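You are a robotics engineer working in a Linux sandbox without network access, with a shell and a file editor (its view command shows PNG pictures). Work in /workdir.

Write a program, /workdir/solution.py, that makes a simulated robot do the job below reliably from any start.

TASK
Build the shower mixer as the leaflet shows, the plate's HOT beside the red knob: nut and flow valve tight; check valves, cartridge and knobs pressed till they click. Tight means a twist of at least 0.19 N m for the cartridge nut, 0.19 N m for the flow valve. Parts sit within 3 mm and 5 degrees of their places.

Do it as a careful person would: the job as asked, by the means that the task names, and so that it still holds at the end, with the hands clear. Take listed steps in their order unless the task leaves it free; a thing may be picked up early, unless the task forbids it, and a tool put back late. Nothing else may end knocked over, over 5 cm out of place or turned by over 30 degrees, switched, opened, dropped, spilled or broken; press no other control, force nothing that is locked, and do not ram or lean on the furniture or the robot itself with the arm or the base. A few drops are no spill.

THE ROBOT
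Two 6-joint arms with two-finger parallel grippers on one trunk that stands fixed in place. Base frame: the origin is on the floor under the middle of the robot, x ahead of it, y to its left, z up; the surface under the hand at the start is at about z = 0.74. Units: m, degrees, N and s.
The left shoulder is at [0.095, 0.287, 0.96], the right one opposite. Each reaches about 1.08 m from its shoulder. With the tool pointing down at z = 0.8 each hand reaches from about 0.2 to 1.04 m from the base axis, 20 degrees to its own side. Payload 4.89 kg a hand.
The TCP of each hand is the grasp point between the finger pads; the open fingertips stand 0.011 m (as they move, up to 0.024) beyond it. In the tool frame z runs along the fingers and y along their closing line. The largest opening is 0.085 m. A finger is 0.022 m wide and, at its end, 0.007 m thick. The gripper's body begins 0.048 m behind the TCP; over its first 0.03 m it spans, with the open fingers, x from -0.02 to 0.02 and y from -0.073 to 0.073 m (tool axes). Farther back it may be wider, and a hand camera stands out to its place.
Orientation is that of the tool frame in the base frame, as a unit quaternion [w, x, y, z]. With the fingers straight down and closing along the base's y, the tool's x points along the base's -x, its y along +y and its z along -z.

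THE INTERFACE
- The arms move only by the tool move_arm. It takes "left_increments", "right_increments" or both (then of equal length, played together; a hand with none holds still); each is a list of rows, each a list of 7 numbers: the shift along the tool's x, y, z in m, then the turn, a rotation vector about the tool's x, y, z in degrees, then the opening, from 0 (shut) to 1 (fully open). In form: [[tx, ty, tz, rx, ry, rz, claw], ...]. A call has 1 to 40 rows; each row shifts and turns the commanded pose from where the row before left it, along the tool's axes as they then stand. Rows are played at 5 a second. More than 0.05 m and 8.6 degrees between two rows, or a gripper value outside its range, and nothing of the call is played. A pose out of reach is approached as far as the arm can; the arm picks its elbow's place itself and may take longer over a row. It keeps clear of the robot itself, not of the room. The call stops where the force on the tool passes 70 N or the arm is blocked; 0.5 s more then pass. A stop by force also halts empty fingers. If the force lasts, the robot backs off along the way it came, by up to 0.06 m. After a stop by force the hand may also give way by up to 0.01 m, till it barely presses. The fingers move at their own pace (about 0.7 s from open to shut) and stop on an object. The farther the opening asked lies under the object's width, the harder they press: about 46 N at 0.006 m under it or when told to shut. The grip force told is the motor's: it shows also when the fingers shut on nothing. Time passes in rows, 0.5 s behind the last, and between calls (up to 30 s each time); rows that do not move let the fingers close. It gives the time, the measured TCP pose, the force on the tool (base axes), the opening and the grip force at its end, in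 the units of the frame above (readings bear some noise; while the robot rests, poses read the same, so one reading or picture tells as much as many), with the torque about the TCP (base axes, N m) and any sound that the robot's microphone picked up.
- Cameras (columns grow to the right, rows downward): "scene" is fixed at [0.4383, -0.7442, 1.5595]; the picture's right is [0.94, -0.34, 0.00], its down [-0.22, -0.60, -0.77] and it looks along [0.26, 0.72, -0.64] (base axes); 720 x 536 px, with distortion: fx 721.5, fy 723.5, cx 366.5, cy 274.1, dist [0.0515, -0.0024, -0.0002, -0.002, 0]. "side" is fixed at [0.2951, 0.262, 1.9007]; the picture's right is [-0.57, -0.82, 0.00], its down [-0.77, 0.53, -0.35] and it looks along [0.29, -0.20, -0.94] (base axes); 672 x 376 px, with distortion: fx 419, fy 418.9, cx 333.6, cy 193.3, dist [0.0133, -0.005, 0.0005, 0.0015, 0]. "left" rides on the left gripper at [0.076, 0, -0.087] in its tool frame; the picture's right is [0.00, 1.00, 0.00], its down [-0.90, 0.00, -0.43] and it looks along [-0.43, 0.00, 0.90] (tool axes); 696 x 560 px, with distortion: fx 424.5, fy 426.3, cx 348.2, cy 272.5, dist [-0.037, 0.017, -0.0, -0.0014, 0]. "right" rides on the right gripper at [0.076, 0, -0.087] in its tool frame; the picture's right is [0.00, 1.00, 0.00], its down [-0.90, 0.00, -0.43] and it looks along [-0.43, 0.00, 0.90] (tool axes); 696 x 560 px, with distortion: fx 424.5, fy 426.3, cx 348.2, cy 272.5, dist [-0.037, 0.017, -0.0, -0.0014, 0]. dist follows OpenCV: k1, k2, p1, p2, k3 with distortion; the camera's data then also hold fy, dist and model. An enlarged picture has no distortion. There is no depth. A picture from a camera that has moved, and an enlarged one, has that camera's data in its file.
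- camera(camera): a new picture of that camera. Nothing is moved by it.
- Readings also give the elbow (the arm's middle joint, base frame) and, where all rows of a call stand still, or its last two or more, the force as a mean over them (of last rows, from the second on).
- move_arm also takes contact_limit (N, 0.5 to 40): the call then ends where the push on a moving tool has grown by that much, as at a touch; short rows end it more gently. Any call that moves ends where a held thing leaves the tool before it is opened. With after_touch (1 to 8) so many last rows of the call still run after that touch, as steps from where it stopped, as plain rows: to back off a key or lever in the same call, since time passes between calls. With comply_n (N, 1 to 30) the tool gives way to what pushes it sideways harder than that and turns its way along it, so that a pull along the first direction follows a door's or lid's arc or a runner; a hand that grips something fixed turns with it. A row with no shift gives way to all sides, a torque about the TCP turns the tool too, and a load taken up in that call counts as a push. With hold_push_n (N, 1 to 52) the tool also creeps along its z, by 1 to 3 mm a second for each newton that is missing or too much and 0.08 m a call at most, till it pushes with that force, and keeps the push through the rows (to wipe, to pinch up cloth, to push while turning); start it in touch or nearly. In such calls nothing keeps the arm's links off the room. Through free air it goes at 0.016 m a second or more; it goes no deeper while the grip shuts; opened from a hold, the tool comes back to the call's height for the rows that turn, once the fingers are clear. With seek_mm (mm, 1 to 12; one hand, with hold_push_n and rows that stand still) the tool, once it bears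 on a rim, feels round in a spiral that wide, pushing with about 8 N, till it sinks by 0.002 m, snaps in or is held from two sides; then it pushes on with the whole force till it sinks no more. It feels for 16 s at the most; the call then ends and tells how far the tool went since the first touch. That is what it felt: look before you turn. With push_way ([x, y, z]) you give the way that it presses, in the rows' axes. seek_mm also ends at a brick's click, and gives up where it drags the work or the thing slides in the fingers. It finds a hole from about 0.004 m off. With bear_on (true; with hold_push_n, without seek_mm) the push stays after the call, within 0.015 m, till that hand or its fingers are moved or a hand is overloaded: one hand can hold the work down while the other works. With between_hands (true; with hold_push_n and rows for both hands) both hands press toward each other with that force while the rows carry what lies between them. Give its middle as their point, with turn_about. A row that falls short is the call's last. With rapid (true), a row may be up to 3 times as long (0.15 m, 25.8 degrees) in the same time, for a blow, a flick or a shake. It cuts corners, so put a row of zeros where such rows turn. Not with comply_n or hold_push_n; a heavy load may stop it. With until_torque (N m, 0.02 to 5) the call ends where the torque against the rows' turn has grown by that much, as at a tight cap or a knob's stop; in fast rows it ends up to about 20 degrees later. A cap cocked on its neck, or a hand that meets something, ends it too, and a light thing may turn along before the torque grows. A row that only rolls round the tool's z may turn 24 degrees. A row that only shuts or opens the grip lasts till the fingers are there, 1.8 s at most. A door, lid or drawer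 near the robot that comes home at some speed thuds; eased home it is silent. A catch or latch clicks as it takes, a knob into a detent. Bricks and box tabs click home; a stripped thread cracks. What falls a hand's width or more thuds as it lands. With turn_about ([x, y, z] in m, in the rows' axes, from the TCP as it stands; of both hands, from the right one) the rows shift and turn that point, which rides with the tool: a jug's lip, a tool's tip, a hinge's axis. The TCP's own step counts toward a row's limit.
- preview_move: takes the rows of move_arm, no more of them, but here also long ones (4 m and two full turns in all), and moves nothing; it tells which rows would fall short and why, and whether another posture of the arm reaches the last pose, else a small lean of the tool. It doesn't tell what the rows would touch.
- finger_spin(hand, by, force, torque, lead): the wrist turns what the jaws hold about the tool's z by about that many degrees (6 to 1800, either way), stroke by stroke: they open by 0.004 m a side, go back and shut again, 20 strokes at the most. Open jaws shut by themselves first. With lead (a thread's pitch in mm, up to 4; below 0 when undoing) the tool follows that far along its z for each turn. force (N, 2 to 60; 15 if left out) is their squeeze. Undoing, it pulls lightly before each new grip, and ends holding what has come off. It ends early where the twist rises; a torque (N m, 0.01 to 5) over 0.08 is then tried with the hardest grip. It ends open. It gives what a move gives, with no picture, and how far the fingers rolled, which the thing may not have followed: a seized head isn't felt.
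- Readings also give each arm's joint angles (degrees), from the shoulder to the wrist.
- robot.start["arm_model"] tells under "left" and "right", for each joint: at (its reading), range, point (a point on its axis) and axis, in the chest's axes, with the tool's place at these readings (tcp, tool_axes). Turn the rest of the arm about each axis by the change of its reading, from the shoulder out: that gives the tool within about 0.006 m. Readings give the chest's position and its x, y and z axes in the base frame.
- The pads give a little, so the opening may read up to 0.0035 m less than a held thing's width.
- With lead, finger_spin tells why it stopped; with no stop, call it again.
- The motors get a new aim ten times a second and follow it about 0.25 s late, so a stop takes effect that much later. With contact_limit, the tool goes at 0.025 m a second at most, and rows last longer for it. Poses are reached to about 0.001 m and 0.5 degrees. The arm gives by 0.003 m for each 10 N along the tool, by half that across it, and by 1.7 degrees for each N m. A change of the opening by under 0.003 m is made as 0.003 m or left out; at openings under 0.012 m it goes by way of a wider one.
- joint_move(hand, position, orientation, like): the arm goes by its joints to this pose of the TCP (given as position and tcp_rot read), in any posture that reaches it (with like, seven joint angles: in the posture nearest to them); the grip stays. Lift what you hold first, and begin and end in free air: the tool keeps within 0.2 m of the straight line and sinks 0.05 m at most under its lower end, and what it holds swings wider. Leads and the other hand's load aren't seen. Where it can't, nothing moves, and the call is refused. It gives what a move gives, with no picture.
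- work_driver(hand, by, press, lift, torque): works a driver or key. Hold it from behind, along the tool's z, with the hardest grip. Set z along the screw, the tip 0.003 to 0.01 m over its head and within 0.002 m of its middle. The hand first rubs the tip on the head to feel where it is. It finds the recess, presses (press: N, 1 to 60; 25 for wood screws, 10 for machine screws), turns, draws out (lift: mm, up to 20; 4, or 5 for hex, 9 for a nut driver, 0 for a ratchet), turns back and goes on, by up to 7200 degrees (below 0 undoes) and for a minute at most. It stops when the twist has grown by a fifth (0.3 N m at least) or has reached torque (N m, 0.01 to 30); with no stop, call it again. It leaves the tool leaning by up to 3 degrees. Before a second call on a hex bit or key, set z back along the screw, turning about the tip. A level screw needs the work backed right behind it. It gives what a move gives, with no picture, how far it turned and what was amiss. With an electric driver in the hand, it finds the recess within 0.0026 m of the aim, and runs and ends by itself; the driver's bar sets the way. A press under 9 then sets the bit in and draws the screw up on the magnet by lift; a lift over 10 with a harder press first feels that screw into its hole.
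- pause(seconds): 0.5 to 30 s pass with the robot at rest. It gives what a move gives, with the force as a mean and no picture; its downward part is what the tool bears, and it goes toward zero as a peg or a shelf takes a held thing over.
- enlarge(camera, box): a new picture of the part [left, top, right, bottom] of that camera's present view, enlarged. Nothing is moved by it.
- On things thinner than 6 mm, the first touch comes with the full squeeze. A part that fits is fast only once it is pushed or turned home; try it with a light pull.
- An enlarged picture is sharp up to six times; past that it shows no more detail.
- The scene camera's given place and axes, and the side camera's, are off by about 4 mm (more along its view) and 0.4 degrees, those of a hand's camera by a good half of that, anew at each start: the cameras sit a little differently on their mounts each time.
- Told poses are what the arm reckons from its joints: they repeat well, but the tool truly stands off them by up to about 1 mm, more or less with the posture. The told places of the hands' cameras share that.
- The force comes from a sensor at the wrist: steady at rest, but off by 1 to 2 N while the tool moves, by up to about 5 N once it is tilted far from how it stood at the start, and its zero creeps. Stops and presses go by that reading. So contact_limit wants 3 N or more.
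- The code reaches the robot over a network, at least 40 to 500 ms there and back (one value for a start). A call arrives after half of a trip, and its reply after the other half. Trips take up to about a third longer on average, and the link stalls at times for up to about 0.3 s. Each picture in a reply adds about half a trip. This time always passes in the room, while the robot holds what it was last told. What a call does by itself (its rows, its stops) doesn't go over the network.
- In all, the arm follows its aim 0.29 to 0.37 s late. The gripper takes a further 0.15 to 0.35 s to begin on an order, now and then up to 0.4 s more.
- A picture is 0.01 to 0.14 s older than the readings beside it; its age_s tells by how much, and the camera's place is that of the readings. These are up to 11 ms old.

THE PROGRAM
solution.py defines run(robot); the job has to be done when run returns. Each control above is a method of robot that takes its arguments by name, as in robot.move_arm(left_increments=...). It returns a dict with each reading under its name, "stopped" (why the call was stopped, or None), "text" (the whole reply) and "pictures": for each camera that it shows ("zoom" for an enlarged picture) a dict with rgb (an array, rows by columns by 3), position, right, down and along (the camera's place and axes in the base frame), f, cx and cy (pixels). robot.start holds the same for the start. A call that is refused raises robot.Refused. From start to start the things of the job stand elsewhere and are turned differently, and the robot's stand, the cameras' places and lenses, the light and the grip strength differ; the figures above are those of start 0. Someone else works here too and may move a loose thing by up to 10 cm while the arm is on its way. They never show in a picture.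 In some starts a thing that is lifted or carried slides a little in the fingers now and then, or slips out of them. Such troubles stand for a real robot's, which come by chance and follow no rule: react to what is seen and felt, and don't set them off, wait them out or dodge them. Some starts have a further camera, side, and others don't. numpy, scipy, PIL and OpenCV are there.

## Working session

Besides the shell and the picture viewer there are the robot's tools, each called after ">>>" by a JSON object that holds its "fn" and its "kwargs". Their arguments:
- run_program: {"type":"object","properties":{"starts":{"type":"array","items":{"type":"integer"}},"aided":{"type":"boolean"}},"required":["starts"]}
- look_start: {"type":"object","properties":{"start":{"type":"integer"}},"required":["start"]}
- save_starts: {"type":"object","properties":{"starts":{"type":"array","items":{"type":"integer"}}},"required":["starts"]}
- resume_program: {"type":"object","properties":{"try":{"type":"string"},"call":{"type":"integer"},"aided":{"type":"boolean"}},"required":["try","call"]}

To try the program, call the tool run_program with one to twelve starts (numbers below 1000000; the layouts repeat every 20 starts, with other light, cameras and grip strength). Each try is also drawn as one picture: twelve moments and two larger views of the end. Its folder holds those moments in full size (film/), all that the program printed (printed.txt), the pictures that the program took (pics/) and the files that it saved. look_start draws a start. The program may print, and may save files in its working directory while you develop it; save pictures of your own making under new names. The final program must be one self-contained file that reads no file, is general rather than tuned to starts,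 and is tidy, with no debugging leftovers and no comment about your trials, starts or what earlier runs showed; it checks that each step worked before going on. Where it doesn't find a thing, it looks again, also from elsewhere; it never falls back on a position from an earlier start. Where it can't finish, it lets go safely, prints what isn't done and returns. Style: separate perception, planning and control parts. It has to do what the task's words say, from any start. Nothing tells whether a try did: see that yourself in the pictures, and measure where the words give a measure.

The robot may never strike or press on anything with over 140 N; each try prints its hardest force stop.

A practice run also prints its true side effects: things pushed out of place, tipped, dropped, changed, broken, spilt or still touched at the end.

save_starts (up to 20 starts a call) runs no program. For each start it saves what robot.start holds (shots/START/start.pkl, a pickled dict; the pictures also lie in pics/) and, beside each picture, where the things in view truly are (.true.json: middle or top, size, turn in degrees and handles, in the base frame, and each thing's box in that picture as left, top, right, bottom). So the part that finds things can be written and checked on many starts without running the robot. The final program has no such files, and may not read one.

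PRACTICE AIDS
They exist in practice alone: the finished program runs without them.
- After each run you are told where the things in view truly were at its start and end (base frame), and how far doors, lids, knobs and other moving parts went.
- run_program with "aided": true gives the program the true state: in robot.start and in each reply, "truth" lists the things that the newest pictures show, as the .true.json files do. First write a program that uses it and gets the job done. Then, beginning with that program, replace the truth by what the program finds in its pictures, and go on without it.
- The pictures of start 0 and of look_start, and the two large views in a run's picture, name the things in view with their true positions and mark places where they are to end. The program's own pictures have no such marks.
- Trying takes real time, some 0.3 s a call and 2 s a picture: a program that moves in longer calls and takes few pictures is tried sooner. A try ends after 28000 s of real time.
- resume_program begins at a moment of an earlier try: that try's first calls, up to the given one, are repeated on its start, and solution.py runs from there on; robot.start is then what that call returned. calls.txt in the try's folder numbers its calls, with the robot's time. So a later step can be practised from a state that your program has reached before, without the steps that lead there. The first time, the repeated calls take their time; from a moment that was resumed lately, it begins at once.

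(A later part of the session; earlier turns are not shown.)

```bash
cd /workdir && cat src/e_scene.py src/f_planning.py
```

```text
# ======================================================================================
# Perception: the scene
# ======================================================================================

FOUND_SCORE, FITTED_QUALITY = 0.42, 0.4


def learn_table_tint(camera, views):
    pixels = np.vstack([view.smooth[:int(0.55 * view.size[1]):4, ::4].reshape(-1, 3) for view in views])
    camera.table_tint = np.median(tints(pixels), 0)


def resting_freedoms(part, pose):
    """How the pose of a part on the table may differ from a rough one."""
    freedoms = shifts(2.5 * MM, EX, EY)
    if 20 < pose.tilt < 160 or part.symmetry == 360:
        freedoms += turns(np.degrees(1.5 * MM / part.shape.radius), EZ)
    if part.symmetry == 60:
        freedoms += turns(15 if pose.tilt < 20 else 4, pose.axis)
    return freedoms


class Scene:
    """Where the table, the mixer's body, the leaflet and the parts are."""

    def __init__(self):
        self.parts = parts_in_order()
        self.outline = self.body = self.leaflet = None

    def inset(self, points):
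        """How far inside the table's edge the points lie."""
        return -(points[..., :2] @ self.outline[:, :2].T + self.outline[:, 2]).max(-1)

    def seat(self, part):
        return self.body @ Pose(np.array(part.seat) * MM)

    def assembly(self):
        return [(BODY, self.body)] + [(part.shape, self.seat(part)) for part in self.parts if part.fitted]

    def loose(self):
        return [part for part in self.parts if not part.fitted]

    def solids(self, but=None):
        """The shape and pose of the body and of each part whose place is known."""
        return self.assembly() + [(part.shape, part.pose) for part in self.loose()
                                  if part.pose is not None and part is not but]

    def things(self, but=None):
        if self.leaflet is None:
            return self.solids(but)
        stand = Pose(self.leaflet.p, turn(EZ, self.leaflet.yaw))
        return self.solids(but) + [(LEAFLET, self.leaflet), (LEAFLET_STAND, stand)]

    def find_fixtures(self, evidence):
        """Finds the table's outline, the body and the leaflet; tells whether the body was found."""
        grid = np.stack(np.meshgrid(np.arange(0.15, 1.4, 0.005), np.arange(-1.1, 1.1, 0.005), [TABLE]), -1)[:, :, 0]
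        wood = np.max([one.colour_at(grid, WOOD) for one in evidence], 0) > 0.6
        patches, count = ndimage.label(ndimage.binary_opening(wood, iterations=3))
        if count == 0:
            return False
        self.outline = ConvexHull(grid[patches == 1 + np.bincount(patches.ravel())[1:].argmax()][:, :2]).equations
        bodies = search(evidence, BODY, (0,), lambda middles: self.inset(middles) > 0)
        if not bodies or bodies[0][0] < FOUND_SCORE:
            return False
        self.body = bodies[0][1]
        self.find_leaflet(evidence)
        return True

    def find_leaflet(self, evidence):
        evidence = [one.without(self.assembly()) for one in evidence]
        leaflets = search(evidence, LEAFLET, (LEAFLET_LEAN,), lambda middles: self.inset(middles) > 0.08, (-40, 40))
        if leaflets and leaflets[0][0] > FOUND_SCORE:
            slid = [leaflets[0][1] @ Pose(along * EY) for along in np.arange(-0.2, 0.2, 2 * MM)]
            self.leaflet = slid[match(evidence, LEAFLET, *stacked(slid)).argmax()]

    def candidates(self, evidence, part, near=None, within=np.inf):
        """Poses on the table where the part may be, the likeliest first."""
        def allowed(middles):
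            fine = self.inset(middles) > 0
            if near is not None:
                fine &= np.linalg.norm((middles - near)[:, :2], axis=1) < within
            for place in part.ruled_out:
                fine &= np.linalg.norm((middles - place)[:, :2], axis=1) > 0.02
            return fine

        things = self.things(but=part)
        found = search([one.without(things) for one in evidence], part.shape, part.rests, allowed)
        found = [(score - 0.12 * (pose.tilt > 170), pose) for score, pose in found if score > FOUND_SCORE]
        return [pose for _, pose in sorted(found, key=lambda entry: -entry[0])]

    def find_parts(self, evidence):
        """Places all loose parts that the views show, the large ones first, since they can hide look-alikes."""
        for part in self.loose():
            part.pose = None
        for part in sorted(self.loose(), key=lambda part: (part.shape.colour == STEEL, -part.shape.radius)):
            poses = self.candidates(evidence, part)
            if poses:
                part.place(poses[0])

    def review(self, evidence, but):
        """Brings the loose parts that lie in full view up to date; those that are gone lose their pose."""
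        for part in self.loose():
            if part is but or part.pose is None:
                continue
            evidence.without(self.things(but=part))
            if evidence.free[evidence.cells(part.pose.apply(part.shape.hull))].mean() < 0.95:
                continue
            pose, quality = fit_shape(evidence.view, part.shape, part.pose, resting_freedoms(part, part.pose))
            if quality > FITTED_QUALITY:
                part.place(pose)
                continue
            poses = self.candidates([evidence], part, part.last_seen, 0.15)
            if poses:
                part.place(poses[0])
            else:
                part.pose = None

    def identify(self, view, part, poses):
        """The best fit among rough poses of a part and their reversals, if the close view bears it out."""
        shape, others, trials = part.shape, self.solids(but=part), []
        for pose in poses:
            lying = 20 < pose.tilt < 160
            reverse = turn(EZ if lying or 180 not in part.rests else EX, 180)
            for trial in (pose, pose.turned(reverse, pose.apply(shape.middle))):
                if middle_gap(shape, trial, poses[0]) < shape.radius and not any(alike(shape, trial, t) for t in trials):
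                    trials.append(trial)
        fits = [fit_shape(view, shape, pose, resting_freedoms(part, pose), others) for pose in trials[:5]]
        pose, quality = max(fits, key=lambda fit: fit[1] - 0.12 * (fit[0].tilt > 170))
        return pose if quality > FITTED_QUALITY else None

    def body_shift(self, view, others=()):
        """The small motion that lays what is built so far onto a close view of it."""
        built = Group([(shape, self.body.inverse() @ pose) for shape, pose in self.assembly()])
        pose, quality = fit_shape(view, built, self.body, shifts(MM, EX, EY) + shifts(0.7 * MM, EZ) + turns(0.3, EZ), others)
        return pose @ self.body.inverse() if quality > 0.3 and pose.gap(self.body)[0] < 3 * MM else Pose()

    def seated(self, view, part):
        """Whether a close view shows the part on its seat."""
        seat = self.body_shift(view, [(part.shape, self.seat(part))]) @ self.seat(part)
        freedoms = shifts(2.5 * MM, EZ) + shifts(0.3 * MM, EX, EY) + turns(1, EX, EY)
        if part.symmetry == 60:
            freedoms += turns(20, EZ)
        pose, quality = fit_shape(view, part.shape, seat, freedoms, self.assembly())
        return quality > 0.3 and pose.gap(seat)[0] < 2.5 * MM and pose.tilt < 4


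def fit_in_hand(view, part, tool, held):
    """The part's pose in the tool frame from a close view, starting from the supposed one; None if it is not there."""
    pose = tool @ held
    across, closing, along = tool.R.T
    for size in (1, 3):
        freedoms = (shifts(size * 1.5 * MM, across, along) + shifts(0.7 * MM, closing) + turns(size * 3, closing)
                    + turns(size * 1.5, np.cross(closing, pose.axis)))
        if part.symmetry:
            freedoms += turns(size * (5 if part.symmetry == 60 else 1.5), pose.axis)
        fitted, quality = fit_shape(view, part.shape, pose, freedoms)
        if quality > FITTED_QUALITY:
            return tool.inverse() @ fitted
    return None


def blue_toward_origin(view, body):
    """Whether the body's sockets show their colours the way round that the pose has them."""
    evidence = Evidence(view)
    near, far = (body.apply(circle(x, 0, 9.6, 50, 1.0)[0] * MM) for x in (-SOCKET_X, SOCKET_X))
    return ((evidence.colour_at(near, BLUE) + evidence.colour_at(far, RED)).sum()
            >= (evidence.colour_at(near, RED) + evidence.colour_at(far, BLUE)).sum())


# ======================================================================================
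# Planning
# ======================================================================================

LOOK_HEIGHT = 0.075


class Kinematics:
    """One arm's joints, from the robot's arm model."""

    def __init__(self, model, chest):
        limits = np.array(model["range"], float)
        live = limits[:, 1] > limits[:, 0]
        self.limits, self.at = limits[live], np.array(model["at"], float)[live]
        self.points = chest.apply(np.array(model["point"])[live])
        self.axes = unit(np.array(model["axis"])[live]) @ chest.R.T
        self.home = chest @ Pose(model["tcp"], orthonormal(np.array(model["tool_axes"], float).T))
        self.base = self.points[0]

    def forward(self, joints):
        R, shift, points, axes = np.tile(np.eye(3), (len(joints), 1, 1)), np.zeros((len(joints), 3)), [], []
        for point, axis, angle in zip(self.points, self.axes, (joints - self.at).T):
            points.append(R @ point + shift)
            axes.append(R @ axis)
            R = R @ turn(axis, angle)
            shift = points[-1] - R @ point
        return R @ self.home.p + shift, R @ self.home.R, np.stack(points, 1), np.stack(axes, 1)

    def solve(self, positions, rotations):
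        """For each pose: the joint angles, whether they are safely usable, and points along the forearm and wrist."""
        wrists = positions + rotations @ WRIST_AT
        joints = np.tile(self.at, (len(positions), 1))
        joints[:, 0] += wrapped(bearing(wrists - self.base) - bearing(self.home.p - self.base))
        for _ in range(16):
            tcp, R, points, axes = self.forward(joints)
            wrist = tcp + R @ WRIST_AT
            error = np.hstack([wrists - wrist, 0.2 * (rotations[..., 2] - R[..., 2])])
            J = np.dstack([np.cross(axes, wrist[:, None] - points), 0.2 * np.cross(axes, R[:, None, :, 2])])[:, :5]
            step = np.linalg.solve(J @ J.transpose(0, 2, 1) + 1e-5 * np.eye(5), J @ error[..., None])[..., 0]
            joints[:, :5] += np.degrees(step) / np.maximum(1, np.abs(step).max(1, keepdims=True) / 0.35)
        roll = bearing(np.einsum("nji,nj->ni", R, rotations[..., 0])) * np.sign(self.axes[5] @ self.home.axis)
        joints[:, 5] = wrapped(joints[:, 5] + roll)
        usable = (np.abs(error).max(1) < MM) & ((joints > self.limits[:, 0] + 12)
                                                & (joints < self.limits[:, 1] - 12)).all(1)
        for point in (positions, wrists):
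            own_side = point[:, 1] * np.sign(self.base[1])
            usable &= (point[:, 0] > 0.26) & (own_side > -np.minimum(0.32, point[:, 0] - 0.26))
            usable &= np.linalg.norm((point - self.base)[:, :2], axis=1) > 0.3
        chain = [points[:, 2], points[:, 3], points[:, 4], wrist]
        links = [a + share * (b - a) for a, b in zip(chain, chain[1:]) for share in (0.25, 0.5, 0.75, 1)]
        camera = positions + rotations @ CAMERA_AT
        usable &= np.linalg.norm(np.stack(links[:4], 1) - camera[:, None], axis=2).min(1) > 0.11
        return joints, usable, np.stack(links, 1)

    def strain(self, joints):
        """Grows as the elbow straightens and the wrist nears the ends of its travel."""
        return ramp(joints[:, 2], 70, 10) ** 2 * 2 + ramp(np.abs(joints[:, 5]), 20, 160) ** 2 * 1.5


class Obstacles:
    """The heights of the things on the table, on a grid. Whatever is clear of them stays so on its way up."""

    CELL, CORNER, SIZE = 2 * MM, np.array([0.1, -1.1]), np.array([650, 1100])
    LINK_RADIUS = 0.065

    def __init__(self, things):
        self.tops = np.zeros(self.SIZE, np.float32)
        for shape, pose in things:
            points = pose.apply(shape.surface)
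            np.maximum.at(self.tops, self.cells(points), points[:, 2])
        self.grown = {}

    def cells(self, points):
        return tuple(np.clip(((points[..., k] - self.CORNER[k]) / self.CELL).astype(int), 0, self.SIZE[k] - 1)
                     for k in (0, 1))

    def lift(self, points, margin, floor=0.0):
        """How far each set of points has to rise to clear the things by the margin, and the table by the floor."""
        if margin not in self.grown:
            size = 2 * int(round(margin / self.CELL)) + 1
            kernel = cv2.getStructuringElement(cv2.MORPH_ELLIPSE if size < 30 else cv2.MORPH_RECT, (size, size))
            self.grown[margin] = cv2.dilate(self.tops, kernel) + margin
        return (np.maximum(self.grown[margin][self.cells(points)], TABLE + floor) - points[..., 2]).max(-1)

    def room(self, points):
        """Level distance from each point to the nearest thing."""
        return self.CELL * cv2.distanceTransform((self.tops == 0).astype(np.uint8), cv2.DIST_L2, 5)[self.cells(points)]


@functools.lru_cache(None)
def design_grasp(shape, grip, lean, tilts):
    """Where the tool holds a part when it leans by an angle from the part's axis, and the length of its hold (mm).

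    The pose is given in the frame of the grip's axis, closing along y. The fingers stay off a table that
    the part rests on at any of the tilts.
    """
    axes, tip = tool_axes(0, lean), fingertip(grip.width * MM)
    flat = axes[:, [0, 2]]
    surface = shape.surface - [0, grip.y * MM, 0]
    line = np.outer(np.arange(grip.low, grip.high + 0.1) * MM, EZ) @ flat
    wider = np.unique(np.round(surface[np.abs(surface[:, 1]) > (grip.width / 2 + 0.6) * MM] @ flat / MM), axis=0) * MM
    steps = np.arange(-0.02, 0.02, 0.5 * MM)
    tips = line.mean(0) + [0, 0.008] + np.stack(np.meshgrid(steps, steps), -1).reshape(-1, 2)
    inside = np.minimum(PAD_HALF_WIDTH - np.abs(line[:, 0] - tips[:, :1]),
                        PAD_LENGTH / 2 - np.abs(line[:, 1] - tips[:, 1:] + PAD_LENGTH / 2))
    hold = ramp(inside, 0, 5 * MM).sum(1)
    spare = np.full(len(tips), 3 * MM)
    for tilt in tilts:
        down = -turn(EY, tilt)[2]
        reach = tips @ (down @ flat) + PAD_HALF_WIDTH * abs(down @ axes[:, 0])
        spare = np.minimum(spare, (surface @ down).max() - reach)
    merit = np.minimum(hold, 14) + 0.5 * spare / MM - 0.06 * np.abs(tips - [0, 0.009] - shape.middle @ flat).sum(1) / MM
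    valid = (spare > 0.8 * MM) & (hold > 2) & (tips[:, 1] - tip + PALM_AT + 4 * MM < (surface @ axes[:, 2]).min())
    for k in np.flatnonzero(valid)[np.argsort(-merit[valid])]:
        if not ((np.abs(wider[:, 0] - tips[k, 0]) < PAD_HALF_WIDTH + MM) & (wider[:, 1] < tips[k, 1] + MM)).any():
            return Pose(flat @ (tips[k] - [0, tip]), axes), hold[k]
    return None, 0.0


@dataclass
class Plan:
    """One handling of a part: the hand takes it at grasp and brings it to goal, a pose of the part."""
    cost: float
    side: str
    grasp: Pose
    grip: Grip
    opening: float
    tilt: float = 0.0
    goal: Pose = None
    fits: bool = False


class Planner:
    """Chooses grasps, places and routes that the arms can reach and that keep clear of the scene."""

    CLEARANCE_COSTS = ((10 * MM, 0.3), (6 * MM, 0.6), (3.5 * MM, 1.5), (1.2 * MM, np.inf))

    def __init__(self, scene, arms):
        self.scene, self.arms = scene, arms

    def assess(self, side, poses, opening, obstacles):
        """The cost of each tool pose, entered from above; infinite where it is out of reach or blocked."""
        positions, rotations = stacked(poses)
        arm = self.arms[side]
        joints, usable, links = arm.solve(positions, rotations)
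        usable &= arm.solve(positions + LOOK_HEIGHT * EZ, rotations)[1]
        usable &= obstacles.lift(links, Obstacles.LINK_RADIUS) < 0
        cost = np.where(usable, arm.strain(joints), np.inf)
        points = carried(hand_points(round(opening, 3), 4 * MM), positions[usable], rotations[usable])
        for margin, price in self.CLEARANCE_COSTS:
            cost[usable] += np.where(obstacles.lift(points, margin) > 0, price, 0)
        return cost

    def rank(self, plans, obstacles):
        """The plans whose grasps can be made, with the cost of those added, the cheapest first."""
        def key(plan):
            return plan.side, plan.opening

        for (side, opening), group in itertools.groupby(sorted(plans, key=key), key):
            group = list(group)
            for plan, cost in zip(group, self.assess(side, [plan.grasp for plan in group], opening, obstacles)):
                plan.cost += cost
        return sorted((plan for plan in plans if plan.cost < np.inf), key=lambda plan: plan.cost)

    def variants(self, cost, grasp, grip, **more):
        """A grasp by either arm, with the fingers opened generously or sparingly."""
        return [Plan(cost + price, side, grasp, grip, min(grip.width * MM + extra, WIDEST), **more)
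                for side in self.arms for extra, price in ((14 * MM, 0.0), (7 * MM, 0.7))]

    def fittings(self, part, pose, obstacles):
        """Plans that take the upright part from above and bring it to its seat."""
        if pose.tilt > 12:
            return []
        seat, plans = self.scene.seat(part), []
        for grip in (grip for grip in part.grips if grip.tips is not None):
            at = np.array([0, grip.y, grip.tips]) * MM + fingertip(grip.width * MM) * EZ
            holds = [Pose(at, tool_axes(spin)) for spin in grip.spins]
            ends = {side: self.assess(side, [seat @ hold for hold in holds], (grip.width + 12) * MM, obstacles)
                    for side in self.arms}
            for k, hold in enumerate(holds):
                for plan in self.variants(0.0, pose @ hold, grip, fits=True):
                    end = k if part.symmetry == 360 else ends[plan.side].argmin()
                    plan.cost, plan.goal = plan.cost + ends[plan.side][end], seat @ holds[end] @ hold.inverse()
                    plans.append(plan)
        return self.rank([plan for plan in plans if plan.cost < np.inf], obstacles)

    def turnovers(self, part, pose, obstacles, tilts):
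        """Plans, as yet without a goal, whose grasps let the part be put down at one of the tilts."""
        now, plans = 5 * round(pose.tilt / 5), []
        for grip, tilt, tool_tilt in itertools.product(part.grips, tilts, (0, -20, 20, -40, -50)):
            lean = now + tool_tilt
            if abs(lean - tilt) > 50:
                continue
            hold, length = design_grasp(part.shape, grip, lean, (now, tilt))
            if hold is None:
                continue
            cost = 2 * ramp(length, 12, 2) + abs(tool_tilt) / 100 + abs(lean - tilt) / 100
            frames = [turn(EZ, bearing(pose.axis)) @ turn(EY, pose.tilt)]
            if not 12 < pose.tilt < 168:
                frames = [pose.R @ turn(EZ, spin) for spin in grip.spins]
            flips = (0, 180) if abs(tool_tilt) <= 20 and len(frames) == 1 else (0,)
            for frame, flip in itertools.product(frames, flips):
                grasp = Pose(pose.apply([0, grip.y * MM, 0]), frame) @ hold @ Pose(R=turn(EZ, flip))
                plans += self.variants(cost, grasp, grip, tilt=tilt)
        return self.rank(plans, obstacles)

    def goal_on_table(self, part, side, held, tilt, opening, start, obstacles, onward):
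        """A free place for the part, held so and coming from start, that onward approves of."""
        xs, ys = np.meshgrid(np.arange(0.35, 1.0, 0.03), np.arange(-0.7, 0.7, 0.03))
        spots = np.c_[xs.ravel(), ys.ravel(), np.full(xs.size, TABLE)]
        room, inset = obstacles.room(spots) - part.shape.radius, self.scene.inset(spots) - part.shape.radius
        seat = self.scene.seat(part).p

        def distance(point):
            return np.linalg.norm((spots - point)[:, :2], axis=1)

        nearest = min(self.arms, key=lambda name: np.linalg.norm(self.arms[name].base - seat))
        cost = distance(start) + 0.7 * distance(seat) + 0.3 * ramp(room, 0.11, 0.04) + 0.4 * ramp(inset, 0.16, 0.05)
        for name in {side, nearest}:
            cost += 0.6 * ramp(np.abs(distance(self.arms[name].base) - 0.6), 0.12, 0.3)
        cost[(room < 0.035) | (inset < 0.04)] = np.inf
        for k in np.argsort(cost)[:60:2]:
            if cost[k] == np.inf:
                break
            goals = [self.resting(part, held, tilt, spots[k], yaw) for yaw in range(0, 360, 20)]
            tools = [goal @ held.inverse() for goal in goals]
            costs = self.assess(side, tools, opening, obstacles)
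            for j in np.argsort(costs)[:9]:
                if costs[j] < 2.5 and onward(goals[j]):
                    return goals[j]
        return None

    @staticmethod
    def resting(part, held, tilt, spot, yaw):
        """The part's pose at rest on a spot, turned so that the hand's closing line lies level."""
        closing, upper = held.R[1], -held.R[2]
        side = unit(closing - closing[2] * EZ)
        if np.cross(side, EZ) @ upper > 0 and tilt > 0:
            side = -side
        R = turn(EZ, yaw) @ turn(EY, tilt) @ np.array([np.cross(side, EZ), side, EZ])
        pose = Pose(spot, R) @ Pose(-part.shape.middle)
        return pose.raised(TABLE - pose.apply(part.shape.hull)[:, 2].min())

    def can_go_on(self, part, pose, obstacles):
        """Whether a part at this pose can be fitted, or stood up, without trouble."""
        plans = self.fittings(part, pose, obstacles) if pose.tilt < 12 else self.turnovers(part, pose, obstacles, (0,))
        return bool(plans) and plans[0].cost < 6

    def plan(self, part, bias):
        """The next handling of a part; bias adds a cost to each plan."""
        obstacles = Obstacles(self.scene.things(but=part))
        plans = self.fittings(part, part.pose, obstacles)
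        for plan in self.turnovers(part, part.pose, obstacles, [tilt for tilt in part.rests if tilt <= 90]):
            plan.cost += 6 + 2.5 * (plan.tilt > 0) + 2.5 * (plan.tilt > 0 and part.pose.tilt < 12)
            plans.append(plan)
        tried = []
        for plan in sorted(plans, key=lambda plan: plan.cost + bias(plan)):
            if plan.fits:
                return plan
            held = plan.grasp.inverse() @ part.pose
            key = (plan.side, plan.tilt, round(held.R[2, 2], 1), round(held.R[0, 2], 1))
            if key not in tried and len(tried) < 6:
                tried.append(key)
                plan.goal = self.goal_on_table(part, plan.side, held, plan.tilt, plan.opening, part.last_seen,
                                               obstacles, lambda goal: self.can_go_on(part, goal, obstacles))
                if plan.goal is not None:
                    return plan
        return None

    def route(self, side, start, goal, width, load=None):
        """Poses that lead the tool over the things from above start to above goal; a load (its points) is kept low."""
        obstacles = Obstacles(self.scene.things())
        points = hand_points(round(width, 3), 12 * MM)
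        margin, floor = (0.016, 0.08) if load is None else (0.01, 0.012)
        if load is not None:
            points = np.vstack([points, load])
        way = (goal.p - start.p) * [1, 1, 0]
        aside = np.cross(EZ, unit(way) if np.linalg.norm(way) > 0.01 else EY)
        vias = [start.p + way / 2] + [start.p + share * way + sign * offset * aside for share in (0.2, 0.5, 0.8)
                                      for offset in (0.05, 0.1, 0.16, 0.24) for sign in (-1, 1)]
        swing = wrapped(goal.yaw - start.yaw)
        for sweep in (swing, swing - 360 * np.sign(swing)):
            options = []
            for via in vias:
                positions, rotations = self._sweep(start, via, goal, sweep)
                if load is not None:
                    positions[:, 2] = TABLE
                needed = positions[:, 2] + obstacles.lift(carried(points, positions, rotations), margin, floor)
                positions[:, 2] = self._drape(np.maximum(positions[:, 2], needed))
                steps = np.linalg.norm(np.diff(np.vstack([start.p, positions, goal.p]), axis=0), axis=1)
                cost = steps.sum()
                if load is not None:
                    lowest = carried(load, positions, rotations)[..., 2].min(1)
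                    risk = 15 * (lowest - TABLE) + 10 * ramp(self.scene.inset(positions), 0.08, 0.0)
                    cost += (risk[1:] * steps[1:-1]).sum()
                options.append((cost, positions, rotations))
            for _, positions, rotations in sorted(options, key=lambda option: option[0]):
                links = self.arms[side].solve(positions, rotations)[2]
                needed = positions[:, 2] + obstacles.lift(links, Obstacles.LINK_RADIUS)
                positions[:, 2] = np.maximum(positions[:, 2], self._drape(needed))
                joints, usable, _ = self.arms[side].solve(positions, rotations)
                if usable[4:].all() and np.abs(np.diff(joints, axis=0)).max() < 40:
                    return [Pose(p, R) for p, R in zip(positions, rotations)]
        return None

    @staticmethod
    def _sweep(start, via, goal, sweep):
        """Poses along two straight legs, turning evenly about the vertical by sweep and tilting evenly."""
        corners = np.array([start.p, via, goal.p])
        along = np.r_[0, np.cumsum(np.linalg.norm(np.diff(corners[:, :2], axis=0), axis=1) + 1e-6)]
        first, last = turn(EZ, -start.yaw) @ start.R, turn(EZ, -goal.yaw) @ goal.R
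        tilting = rotvec(last @ first.T)
        count = int(max(along[-1] / 0.015, abs(sweep) / 6, np.degrees(np.linalg.norm(tilting)) / 5)) + 2
        shares = np.linspace(0, 1, count)
        positions = np.c_[np.interp(shares * along[-1], along, corners[:, 0]),
                          np.interp(shares * along[-1], along, corners[:, 1]),
                          np.interp(shares, (0, 1), corners[::2, 2])]
        tilts = Rotation.from_rotvec(np.outer(shares, tilting)).as_matrix()
        return positions, turn(EZ, start.yaw + shares * sweep) @ tilts @ first

    @staticmethod
    def _drape(heights):
        """The lowest gently sloping profile that stays above the heights and their neighbours."""
        apart = np.abs(np.subtract.outer(np.arange(len(heights)), np.arange(len(heights))))
        return (heights - 0.02 * np.maximum(apart - 1, 0)).max(1)

    def viewpoints(self, side, target, distances, pitches):
        """Tool poses from which the arm can look at the target, the easiest first."""
        facing = bearing(target - self.arms[side].base)
        poses = [looking_at(target, distance, facing + yaw, pitch)
                 for distance, pitch, yaw in itertools.product(distances, pitches, (0, -40, 40, -80, 80))]
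        costs = self.assess(side, poses, WIDEST, Obstacles(self.scene.things())) + 0.01 * np.arange(len(poses))
        return [poses[k] for k in np.argsort(costs) if costs[k] < 2.0]
```

```bash
cd /workdir && cat src/g_control.py src/h_job.py
```

```text
# ======================================================================================
# Control: one arm
# ======================================================================================

FAST, CARRYING, SLOW = (0.04, 8.0), (0.018, 6.5), (0.004, 3.0)
TOUCH = 4.0


class Setback(Exception):
    """A step went wrong in a way that a new attempt may put right."""


class Arm:
    """One arm with its gripper and camera. Both arms share the dict of the latest readings."""

    def __init__(self, robot, side, readings):
        self.robot, self.side, self.readings = robot, side, readings
        self.camera = Camera()
        self.lens = View(robot.start["pictures"][side], self.camera)
        self.mount = self.pose.inverse() @ self.lens.told
        self.opening = self.width
        self.held_width = None
        self.clicked = False

    @property
    def pose(self):
        w, x, y, z = self.readings[self.side + "_tcp_rot"]
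        return Pose(self.readings[self.side + "_position"] + self.camera.offset,
                    Rotation.from_quat([x, y, z, w]).as_matrix())

    @property
    def width(self):
        return self.readings[self.side + "_width"]

    def call(self, control, **arguments):
        try:
            reply = getattr(self.robot, control)(**arguments)
        except self.robot.Refused as refusal:
            raise Setback(f"{control} was refused: {refusal}") from refusal
        self.readings.update({key: value for key, value in reply.items() if key.startswith(("left_", "right_"))})
        self.clicked |= any(line.startswith("heard") and ("snap" in line or "click" in line)
                            for line in reply["text"].splitlines())
        return reply

    def play(self, steps, **options):
        """Plays up to 40 steps, each a shift and a turn in the tool's axes; tells why they were stopped, if they were."""
        claw = float(np.clip(self.opening / WIDEST, 0, 1))
        rows = [[*map(float, step), claw] for step in steps]
        stopped = self.call("move_arm", **{self.side + "_increments": rows}, **options)["stopped"]
        if self.held_width is not None and (self.width < 0.7 * self.held_width or "left the tool" in (stopped or "")):
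            self.held_width = None
            raise Setback("it slipped out of the fingers")
        return stopped

    def wait(self, rows=1, **options):
        return self.play(np.zeros((rows, 6)), **options)

    def follow(self, poses, pace, **options):
        """Moves through the poses in steps no longer than the pace (m, degrees); tells why it stopped, if it did."""
        poses = list(poses)
        while poses:
            at, steps = self.pose, []
            while poses and len(steps) < 39:
                count = max(1, int(np.ceil(np.max(np.divide(at.gap(poses[0]), pace)))))
                step = np.r_[at.local(poses[0].p), rotvec(at.R.T @ poses[0].R)] / count
                steps.append(np.r_[step[:3], np.degrees(step[3:])])
                at = poses.pop(0) if count == 1 else at @ Pose().twisted(step, np.zeros(3))
            stopped = self.play(steps + [np.zeros(6)], **options)
            if stopped:
                return stopped
            if at.gap(self.pose)[0] > 0.012 or at.gap(self.pose)[1] > 5:
                return "the arm fell short"
        return None

    def move(self, poses, pace=FAST):
        stopped = self.follow(poses, pace)
        if stopped:
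            raise Setback(stopped)

    def feel(self, goal, pace=SLOW):
        """Moves to the goal till something is touched; gives the distance that is left."""
        for _ in range(2):
            stopped = self.follow([goal], pace, contact_limit=TOUCH)
            if not stopped or np.linalg.norm(self.readings[self.side + "_wrist_force"]) > 0.6 * TOUCH:
                break
        return self.pose.gap(goal)[0]

    def rise(self, height):
        self.move([self.pose.raised(height)], CARRYING)

    def open(self, opening):
        self.held_width = None
        if abs(opening - self.opening) > MM:
            self.opening = opening
            self.wait()

    def grasp(self, width):
        self.open(0.0)
        self.wait(2)
        if not 0.8 * width - MM < self.width < width + 4 * MM:
            raise Setback(f"the fingers closed to {self.width / MM:.0f} mm instead of {width / MM:.0f} mm")
        self.held_width = self.width

    def push(self, forces):
        """Pushes along the tool with rising forces till something clicks; tells whether it did."""
        for force in forces:
            if not self.clicked:
                self.wait(6, hold_push_n=force)
        return self.clicked

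    def look(self, target=None, size=None):
        """A new picture: the whole view, or the part of it that spans size around the target."""
        reply = None
        if target is not None:
            camera = self.pose @ self.mount @ self.camera.correction
            half = max(58.0, 0.62 * size * self.lens.focal[0] / max(camera.local(target)[2], 0.03))
            if half < 0.45 * self.lens.size[0]:
                half = half * self.lens.size / self.lens.size[0]
                centre = np.clip(self.lens.project(target, camera), half, self.lens.size - half)
                box = [int(edge) for edge in np.r_[centre - half, centre + half]]
                reply = self.call("enlarge", camera=self.side, box=box)["pictures"]["zoom"]
        picture = reply or self.call("camera", camera=self.side)["pictures"][self.side]
        width = self.width + (MM if self.held_width else 0)
        boxes = [(self.pose, low, high) for low, high in np.vstack([finger_boxes(width), PALM_BOXES[:1]])]
        return View(picture, self.camera, boxes)


# ======================================================================================
# Control: the job
# ======================================================================================

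SIDES = {"left": 1, "right": -1}
TIGHT = 0.3
PRESS_FORCES = (12, 22, 32, 42, 52)


class Job:
    """Finds the things and fits the parts one by one, checking each step and trying anew after a setback."""

    def __init__(self, robot):
        readings = dict(robot.start)
        chest = Pose(robot.start["chest position"], orthonormal(np.array(robot.start["chest axes"], float).T))
        self.arms = {side: Arm(robot, side, readings) for side in SIDES}
        self.scene = Scene()
        self.planner = Planner(self.scene, {side: Kinematics(robot.start["arm_model"][side], chest) for side in SIDES})
        self.working = None
        self.failed_grasps = []

    def build(self):
        self.get_to_know_the_table()
        for part in self.scene.parts:
            self.fit(part)
            print(f"{part.name}: fitted")

    # ---- moving about ----

    @staticmethod
    def parking(side):
        return Pose([0.4, 0.62 * SIDES[side], TABLE + 0.36], TOOL_DOWN)

    def use(self, side):
        """Gives an arm, once the other is out of its way."""
        if self.working not in (None, side):
            self.park()
        self.working = side
        return self.arms[side]

    def park(self):
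        if self.working is not None:
            self.travel(self.arms[self.working], self.parking(self.working))
            self.working = None

    def travel(self, arm, goal, part=None, held=None):
        """Brings the tool to the goal or, if things are near it or the part is carried, to a free pose in line with it."""
        if part is None:
            load, width = None, WIDEST
        else:
            load, width = held.apply(part.shape.surface[::max(1, len(part.shape.surface) // 500)]), arm.width
        route = self.planner.route(arm.side, arm.pose, goal, width, load)
        if route is None:
            raise Setback("no way leads there")
        if part is None:
            arm.move(route[:1])
            arm.opening = WIDEST
        arm.move(route, FAST if part is None else CARRYING)

    # ---- looking ----

    def survey(self, turned=0.0):
        """Views of all of the table within reach, from above everything on it."""
        views = []
        for side, sign in SIDES.items():
            arm = self.use(side)
            for x, y, pitch in ((0.40, 0.48, 25), (0.64, 0.48, 33), (0.64, 0.16, 33), (0.40, 0.16, 25)):
                pose = looking_at(np.array([x, sign * y, TABLE + 0.44]), 0.0, -sign * turned, pitch)
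                if self.scene.body is None:
                    arm.move([pose])
                else:
                    self.travel(arm, pose)
                views.append(arm.look())
            arm.move([self.parking(side)])
            self.working = None
        return views

    def get_to_know_the_table(self):
        for side, arm in self.arms.items():
            arm.opening = WIDEST
            arm.move([arm.pose.raised(max(0.0, self.parking(side).p[2] - arm.pose.p[2])), self.parking(side)])
        views = []
        for turned in (0, 35):
            views += self.survey(turned)
            for arm in self.arms.values():
                learn_table_tint(arm.camera, [view for view in views if view.camera is arm.camera])
            evidence = [Evidence(view) for view in views]
            if self.scene.find_fixtures(evidence):
                break
        else:
            raise Setback("the mixer's body is not in sight")
        self.scene.find_parts(evidence)
        first, second = sorted(SIDES, key=lambda side: SIDES[side] * self.scene.body.p[1], reverse=True)
        bodies = {side: self.calibrate(self.use(side)) for side in (second, first)}
        self.scene.body = Pose([*bodies[first].p[:2], TABLE], bodies[first].R)
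        for side, body in bodies.items():
            self.arms[side].camera.offset = self.scene.body.p - body.p
        self.scene.find_leaflet(evidence)
        self.scene.find_parts(evidence)

    def calibrate(self, arm):
        """Looks at the body from unlike directions to learn the camera's mounting; gives the body's pose."""
        scene, views, fits = self.scene, [], []
        middle = scene.body.apply(BODY.middle)
        poses = self.planner.viewpoints(arm.side, middle, (0.27, 0.34), (0, 20, 40, 55))
        taken = []
        while poses and len(views) < 4:
            pose = max(poses, key=lambda pose: min((pose.gap(other)[1] for other in taken), default=0))
            poses.remove(pose)
            taken.append(pose)
            self.travel(arm, pose)
            view = arm.look(middle, 0.19)
            fit, quality = fit_shape(view, BODY, scene.body, shifts(4 * MM, EX, EY, EZ) + turns(2, EZ) + turns(0.5, EX, EY))
            if quality > FITTED_QUALITY:
                if not views and not blue_toward_origin(view, fit):
                    scene.body, fit = (pose @ Pose(R=turn(EZ, 180)) for pose in (scene.body, fit))
                views.append(view)
                fits.append(fit)
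        if len(views) < 2:
            raise Setback(f"the {arm.side} camera gets no good view of the body")
        return calibrate(arm.camera, views, fits)

    def hunt(self, part):
        """Looks for a part around where it last was, then all over the table."""
        if part.last_seen is not None:
            target = np.array([*part.last_seen[:2], TABLE])
            for side in sorted(SIDES, key=lambda side: side != self.working):
                for pose in self.planner.viewpoints(side, target, (0.36,), (15, 30, 45))[:4:3]:
                    arm = self.use(side)
                    self.travel(arm, pose)
                    evidence = Evidence(arm.look())
                    self.scene.review(evidence, but=part)
                    poses = self.scene.candidates([evidence], part, target, 0.25)
                    if poses:
                        return part.place(poses[0])
        for turned in (0, 35):
            self.scene.find_parts([Evidence(view) for view in self.survey(turned)])
            if part.pose is not None:
                return None
        part.ruled_out = ()
        raise Setback("it is nowhere in sight")

    def look_closely(self, arm, part):
        """Brings the part's pose, and its neighbours', up to date from where the hand is."""
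        evidence = Evidence(arm.look())
        poses = self.scene.candidates([evidence], part, part.last_seen, 0.13)
        poses.sort(key=lambda pose: np.linalg.norm(pose.apply(part.shape.middle) - part.last_seen) > 0.03)
        poses = poses or [part.pose]
        middle = poses[0].apply(part.shape.middle)
        pose = self.scene.identify(arm.look(middle, 2.4 * part.shape.radius), part, poses)
        if pose is None:
            part.pose, part.ruled_out = None, (*part.ruled_out, middle)
            raise Setback("it is not where it was")
        part.place(pose)
        part.ruled_out = ()
        self.scene.review(evidence, but=part)

    def look_at_load(self, arm, part, held):
        view = arm.look((arm.pose @ held).apply(part.shape.middle), 2.3 * part.shape.radius)
        return fit_in_hand(view, part, arm.pose, held)

    # ---- handling ----

    def fit(self, part):
        """Handles the part, as often as it takes, till it is fitted."""
        self.failed_grasps = []
        for _ in range(14):
            try:
                if part.pose is None:
                    self.hunt(part)
                self.handle(part, self.approach(part))
                if part.fitted:
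                    return
            except Setback as setback:
                print(f"{part.name}: {setback}")
                self.back_off(part)
        raise Setback(f"the {part.name} could not be fitted")

    def back_off(self, part):
        if self.working is not None:
            arm = self.arms[self.working]
            if part.pose is None and part.last_seen is not None and arm.opening == 0:
                part.last_seen = arm.pose.p
            if arm.held_width is not None:
                arm.feel(arm.pose.raised(-0.2))
                arm.open(min(arm.width + 0.012, WIDEST))
            elif arm.opening == 0 and arm.width > 3 * MM:
                arm.open(min(arm.width + 0.008, WIDEST))
            arm.follow([arm.pose.raised(0.06)], CARRYING)

    def approach(self, part):
        """Plans the part's next handling and brings the hand over it, planning anew from a close look."""
        def bias(plan):
            distance, angle = self.arms[plan.side].pose.gap(plan.grasp)
            failures = sum(plan.grasp.gap(grasp)[0] < 0.015 and plan.grasp.gap(grasp)[1] < 20 for grasp in self.failed_grasps)
            return 0.4 * (plan.side != self.working) + 2 * failures + (0.8 * ramp(angle, 0, 25) if looks else 0)

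        for looks in range(4):
            plan = self.planner.plan(part, bias)
            if plan is None:
                part.pose = None
                raise Setback("no grasp is free")
            arm = self.use(plan.side)
            shift = np.linalg.norm((arm.pose.p - plan.grasp.p)[:2])
            if looks and shift < 0.012 and arm.pose.gap(plan.grasp)[1] < 12:
                return plan
            self.travel(arm, plan.grasp.raised(LOOK_HEIGHT))
            if looks < 3:
                self.look_closely(arm, part)
        return plan

    def handle(self, part, plan):
        arm = self.arms[plan.side]
        held = self.take(arm, part, plan)
        if plan.fits:
            self.insert(arm, part, plan, held)
        else:
            self.put_down(arm, part, plan.goal, held, plan.opening)

    def take(self, arm, part, plan):
        """Grips the part as planned; gives its pose in the tool frame."""
        self.failed_grasps.append(plan.grasp)
        arm.open(plan.opening)
        arm.move([plan.grasp.raised(arm.pose.p[2] - plan.grasp.p[2])], CARRYING)
        if arm.feel(plan.grasp) > 2.5 * MM:
            raise Setback("the fingers met something on their way down")
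        pose, part.pose = part.pose, None
        arm.grasp(plan.grip.width * MM)
        self.failed_grasps.pop()
        held = arm.pose.inverse() @ pose
        return held.shifted(-held.apply([0, plan.grip.y * MM, (plan.grip.low + plan.grip.high) / 2 * MM])[1] * EY)

    def put_down(self, arm, part, goal, held, opening):
        self.travel(arm, goal @ held.inverse(), part, held)
        arm.feel((goal @ held.inverse()).raised(0.012))
        held = self.look_at_load(arm, part, held) or held
        arm.feel((goal @ held.inverse()).raised(0.008))
        arm.feel((goal @ held.inverse()).raised(-0.006), (0.002, 3.0))
        pose = arm.pose @ held
        arm.open(opening)
        part.place(Pose([*pose.p[:2], goal.p[2]], goal.R))
        arm.rise(0.03)

    def put_aside(self, arm, part, held):
        """Puts a part that cannot go in as it is held back on the table."""
        opening = min(arm.width + 0.012, WIDEST)
        goal = self.planner.goal_on_table(part, arm.side, held, 0, opening, arm.pose.p, Obstacles(self.scene.things()),
                                          lambda goal: True)
        if goal is None:
            raise Setback("there is no room to put it down")
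        self.put_down(arm, part, goal, held, opening)

    def insert(self, arm, part, plan, held):
        """Brings the held part into its seat and makes it fast."""
        rise = (part.clear - part.seat[2]) * MM
        planned = plan.goal @ held.inverse()
        self.travel(arm, planned, part, held)
        for _ in range(3):
            arm.feel((plan.goal @ held.inverse()).raised(rise + 0.009))
            seen = self.look_at_load(arm, part, held)
            if seen is None or (plan.goal @ seen.inverse()).gap(planned)[1] > 12:
                break
            held = seen
            view = arm.look(self.scene.body.apply(BODY.middle), 0.18)
            shift = self.scene.body_shift(view, [(part.shape, arm.pose @ held)])
            seated = shift @ plan.goal @ held.inverse()
            arm.clicked = False
            arm.feel(seated.raised(rise + 0.003))
            if self.engage(arm, part, seated):
                return self.fasten(arm, part, plan, shift @ planned, held)
            arm.move([arm.pose.raised(seated.p[2] + rise + 0.005 - arm.pose.p[2])], SLOW)
        print(f"{part.name}: it will not go in as it is held")
        return self.put_aside(arm, part, held)

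    @staticmethod
    def engage(arm, part, seated):
        """Lowers the part by feel; tells whether it has found its way in."""
        def inside():
            return arm.pose.p[2] - seated.p[2] < part.engaged * MM

        arm.feel(seated.raised(-3 * MM), (0.002, 3.0))
        for _ in range(4):
            before = arm.pose.p[2]
            if not inside():
                arm.wait(6, hold_push_n=7)
            if before - arm.pose.p[2] < 1.5 * MM:
                break
        if not inside():
            arm.wait(5, hold_push_n=10, seek_mm=3)
            arm.wait(8, hold_push_n=7)
        return inside()

    def fasten(self, arm, part, plan, centred, held):
        """Makes a part fast that has found its way in, lets go and checks the outcome."""
        opening = (plan.grip.width + 12) * MM
        if part.clicks:
            arm.push(PRESS_FORCES)
        else:
            arm.push([6])
        pose = arm.pose @ held
        arm.open(opening)
        part.place(pose)
        done = True
        if part.lead:
            done = self.screw_down(arm, part, centred.raised(arm.pose.p[2] - centred.p[2]))
        elif part.clicks and not arm.clicked:
            done = self.press_with_fingertips(arm, part, centred)
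        arm.rise(LOOK_HEIGHT)
        if not part.clicks:
            arm.open(WIDEST)
            done &= self.scene.seated(arm.look(self.scene.seat(part).apply(part.shape.middle), 0.18), part)
        if not done:
            raise Setback("it is not fast on its seat")
        part.fitted = True

    @staticmethod
    def screw_down(arm, part, centred):
        """Turns the part till it is tight; tells whether it is."""
        arm.feel(centred)
        stopped = None
        for _ in range(4):
            stopped = stopped or arm.call("finger_spin", hand=arm.side, by=720, force=20, torque=TIGHT, lead=part.lead)["stopped"]
        arm.opening = arm.width
        return "twist" in (stopped or "")

    def press_with_fingertips(self, arm, part, centred):
        """Presses the part's top with the shut fingers; tells whether it clicked."""
        top = Pose(self.scene.seat(part).apply(2 * part.shape.middle), centred.R).raised(fingertip(0.0))
        arm.rise(top.p[2] + 0.035 - arm.pose.p[2])
        arm.open(0.0)
        arm.move([top.raised(0.035)], CARRYING)
        arm.feel(top.raised(-2 * MM))
        return arm.push(PRESS_FORCES)


def run(robot):
    job = Job(robot)
    try:
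        job.build()
    except Setback as setback:
        print(f"giving up, since {setback}; not fitted:", ", ".join(part.name for part in job.scene.loose()))
    try:
        job.park()
    except Setback as setback:
        print(f"the hand could not be parked: {setback}")
```

```bash
cd /workdir && for f in exp/lib.py exp/truth.py exp/p1.py exp/p2.py exp/par.sh exp/v1.py mk.sh show.sh tools_montage.py exp/base3.py; do echo "## $f"; cat $f; done; ls runs tmp | head -100
```

```text
## exp/lib.py
import sys,glob,pickle,time; sys.path.insert(0,'/workdir')
from tools_montage import montage
for _f in sorted(glob.glob('/workdir/src/*.py')): exec(compile(open(_f).read(),_f,'exec'))
def load(f): return pickle.load(open(f,'rb'))
def overlay(view,items,scale=1,crop=None):
    im=cv2.resize(view.rgb[:,:,::-1],None,fx=scale,fy=scale,interpolation=cv2.INTER_CUBIC)
    for shape,pose in items:
        s=EdgeSamples(view,shape,pose,shifts(1e-3,EX))
        if s.count==0: continue
        fine=max(1.0, 0.12 * MM * view.pixels_per_metre(pose.apply(shape.middle)))
        g,c=nearest_edges(view,s,fine)
        for p,rr,ww in zip(s.uv,g,c):
            cv2.circle(im,tuple(np.round((p+.5)*scale*8-4).astype(int)),9,(0,255,0) if abs(rr)<fine and ww>.3 else (255,0,255),-1,cv2.LINE_AA,3)
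    return im
np.set_printoptions(precision=2,suppress=True,linewidth=200)
## exp/truth.py
import json,glob,numpy as np
def truth(s):
    seen={}
    for f in glob.glob(f'/workdir/shots/{s%20}/**/*.true.json',recursive=True):
        d=json.load(open(f)); L=d if isinstance(d,list) else d.get('things',d)
        for t in L: seen[(t['name'],tuple(np.round(t['centre'],2)))]=t
    return list(seen.values())
def survey_dir(s): return glob.glob('/workdir/runs/01[23]_start%d'%s)[0]
## exp/p1.py
from lib import *
from truth import *
import os
def old_views(s):
    V=[]; cams=[Camera(),Camera()]
    for k in range(6):
        pic=load(survey_dir(s)+f'/sv{k}.pkl'); T=Pose(*pic['tool'])
        V.append(View(pic,cams[k>1],[(T,lo,hi) for lo,hi in np.vstack([finger_boxes(pic['width']),PALM_BOXES[:1]])]))
    learn_table_tint(cams[0],V[:2]); learn_table_tint(cams[1],V[2:]); return V
def kin(s):
    st=load(f'/workdir/shots/{s}/start.pkl'); chest=Pose(st['chest position'],np.array(st['chest axes']).T)
    return {h:Kinematics(st['arm_model'][h],chest) for h in('left','right')},st
def scene_of(s):
    f=f'/workdir/tmp/scene{s}.pkl'; sc=Scene()
    if not os.path.exists(f):
        E=[Evidence(v) for v in old_views(s)]; sc.find_fixtures(E); sc.find_parts(E)
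        pickle.dump((sc.outline,[(p.p,p.R) if p else None for p in [sc.body,sc.leaflet]+[q.pose for q in sc.parts]]),open(f,'wb'))
    sc.outline,P=load(f); P=[Pose(*p) if p else None for p in P]; sc.body,sc.leaflet=P[:2]
    if abs(wrapped(sc.body.yaw))>90: sc.body=sc.body@Pose(R=turn(EZ,180))
    for q,p in zip(sc.parts,P[2:]):
        if p: q.place(p)
    return sc
if __name__=='__main__':
  for s in map(int,sys.argv[1:]):
    t=time.time(); sc=scene_of(s); T=truth(s); l=sc.body.inverse()@sc.leaflet
    out=f'{s} leaf {l.p[:2]*1e3} {wrapped(l.yaw):.0f}'
    for q in sc.parts:
        if q.pose is None: out+=' MISSING '+q.name; continue
        tt=min(T,key=lambda t:np.linalg.norm(q.last_seen[:2]-t['centre'][:2])); e=np.linalg.norm(q.last_seen[:2]-tt['centre'][:2])
        if e>.01 or abs(tt['tilt']-q.pose.tilt)>20 or tt['name'].split()[-1]!=q.name.split()[-1]: out+=f" [{q.name}->{tt['name']} {e*1e3:.0f} tilt {q.pose.tilt:.0f}]"
    print(out,'t=%.0f'%(time.time()-t),flush=True)
## exp/p2.py
from p1 import *
for s in map(int,sys.argv[1:]):
    t=time.time(); sc=scene_of(s); K,st=kin(s); pl=Planner(sc,K); out=f'{s}'
    for q in sc.parts:
        out+=' | '+q.name.split()[-1][:4]
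        if q.pose is None: out+=' MISSING'; continue
        if q.pose.tilt>170: q.place(Pose([*q.last_seen[:2],.74]))
        for k in range(4):
            plan=pl.plan(q,lambda p:0)
            if plan is None: out+=' NOPLAN'; break
            held=plan.grasp.inverse()@q.pose
            r1=pl.route(plan.side,Job.parking(plan.side),plan.grasp.raised(LOOK_HEIGHT),WIDEST)
            q.pose=None
            r2=pl.route(plan.side,plan.grasp,plan.goal@held.inverse(),plan.grip.width*MM,held.apply(q.shape.surface[::20]))
            out+=f" {plan.side[0]}{'F' if plan.fits else 'U' if plan.tilt==0 else 'L'}{plan.cost:.1f}"+('' if r1 else '!r1')+('' if r2 else '!r2')
            if plan.fits: break
            q.place(plan.goal)
        q.fitted=True
    print(out,'t=%.0f'%(time.time()-t),flush=True)
## exp/par.sh
#!/bin/bash
export OMP_NUM_THREADS=1
python3 $1 0 1 2 3 4 5 6 7 8 9 > ../tmp/a.txt 2>&1 & python3 $1 10 11 12 13 14 15 16 17 18 19 > ../tmp/b.txt 2>&1; wait; cat ../tmp/a.txt ../tmp/b.txt
## exp/v1.py
from p1 import *
ims=[]
for s in (4,8,13):
    sc=scene_of(s); V=old_views(s)
    for k in (0,2,5):
        v=V[k]; im=v.rgb[:,:,::-1].copy()
        for shape,pose in sc.things():
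            p,_=shape.edges(pose.local(v.pose.p)); 
            for uv in v.project(pose.apply(p))[::1 if shape is LEAFLET else 4]: cv2.circle(im,tuple(uv.clip(-999,999).astype(int)),2 if shape is LEAFLET else 0,(0,255,0),-1)
        ims.append(im)
montage(ims,'/workdir/tmp/m.png',3,.8)
## mk.sh
#!/bin/bash
cat src/a_*.py src/b_*.py src/c_*.py exp/base1.py exp/base2.py exp/base3.py exp/$1.py > solution.py; python3 -m py_compile solution.py
## show.sh
#!/bin/bash
# show.sh RUN : compact log
sed 's/real=[0-9.]* //; s/stop=None//; s/\[\]//; s/the commanded pose now[^"]*//g; s/stop=stopped in row/stop@/; s/\["stopped in row[^"]*"\]//; s/the force on the tool changed by as much as was asked/touch/g' runs/$1*/printed.txt | cut -c1-${2:-330}
## tools_montage.py
import sys, cv2, numpy as np
def montage(files, out, cols, scale=1.0, labels=None):
    ims=[cv2.imread(f) if isinstance(f,str) else f for f in files]
    ims=[cv2.resize(i,None,fx=scale,fy=scale,interpolation=cv2.INTER_AREA if scale<1 else cv2.INTER_CUBIC) for i in ims]
    h=max(i.shape[0] for i in ims); w=max(i.shape[1] for i in ims)
    rows=(len(ims)+cols-1)//cols
    M=np.zeros((rows*h,cols*w,3),np.uint8)
    for k,i in enumerate(ims):
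        M[k//cols*h:k//cols*h+i.shape[0],k%cols*w:k%cols*w+i.shape[1]]=i
        if labels: cv2.putText(M,str(labels[k]),(k%cols*w+4,k//cols*h+18),0,0.6,(0,255,255),2)
    cv2.imwrite(out,M)
## exp/base3.py
def press(A,rel,body,forces,n=6):
    for f in forces:
        r=A.still(n,hold_push_n=f,tag=f'push{f}'); depth(A,rel,body)
        if 'heard' in r['text']: return True
def which_way(A,name,shape,mid,yaw,size,tilt=90):
    A.go(Pose([*A.pose.p[:2],.93],A.pose.R),look_pose(mid,.2,0,15)); A.still(1)
    v=snap(A,name,np.array(mid),size*1.3); best=[]
    for y in (yaw,yaw+180):
        p,q=fit_shape(v,shape,lying(shape,mid,y,tilt),shifts(.003,EX,EY)+turns(6,EZ)); print('  way',y,bearing(p.axis),q); best.append((q,p))
    p=max(best,key=lambda t:t[0])[1]; dbg(name,v,[(shape,p)]); return p
def relocate(A,name,shape,pose,width,h,spot,yaw2,size):
    yaw=(bearing(pose.axis)+90)%180-90; flip=bearing(pose.axis)-yaw
    c=pose.apply([0,0,h]); G=down([c[0],c[1],.742+tip(width)],yaw); A.claw=(width+.016)/.085
    A.go(G.shifted(.09*EZ)); A.go(G.shifted(.02*EZ)); A.go(G,step=.004,contact_limit=4); A.grip(0); A.still(2)
    rel=A.pose.inverse()@pose
    A.go(G.shifted(.06*EZ)); rel=held(A,name+'_r1',shape,rel,size)
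    T=down([*spot,G.p[2]],yaw2-flip)
    A.go(T.shifted(.06*EZ),T.shifted(.006*EZ)); A.go(T.shifted(-.002*EZ),step=.0015,contact_limit=3,tag='laydown')
    P=A.pose@rel; A.grip(width+.016); A.go(A.pose.shifted(.075*EZ)); A.still(1)
    P=lying(shape,[*P.apply(shape.middle)[:2],pose.apply(shape.middle)[2]],bearing(P.axis),angle_between(pose.axis,EZ))
    P=see(A,name+'_r2',shape,P,shifts(.003,EX,EY)+turns(5,EZ),size); A.call('pause',seconds=3)
    return see(A,name+'_r3',shape,P,shifts(.003,EX,EY)+turns(5,EZ),size)
runs:
002_start0
003_start0
004_start0
005_start0
006_start0
007_start0
008_start0
009_start0
010_start0
011_start0
012_start0
012_start1
012_start10
012_start11
012_start2
012_start3
012_start4
012_start5
012_start6
012_start7
012_start8
012_start9
013_start12
013_start13
013_start14
013_start15
013_start16
013_start17
013_start18
013_start19

tmp:
a.txt
b.txt
m.png
m0.png
m1.png
m2.png
m3.png
scene0.pkl
scene1.pkl
scene10.pkl
scene11.pkl
scene12.pkl
scene13.pkl
scene14.pkl
scene15.pkl
scene16.pkl
scene17.pkl
scene18.pkl
scene19.pkl
scene2.pkl
scene3.pkl
scene4.pkl
scene5.pkl
scene6.pkl
scene7.pkl
scene8.pkl
scene9.pkl
tab0.png
tab10.png
```

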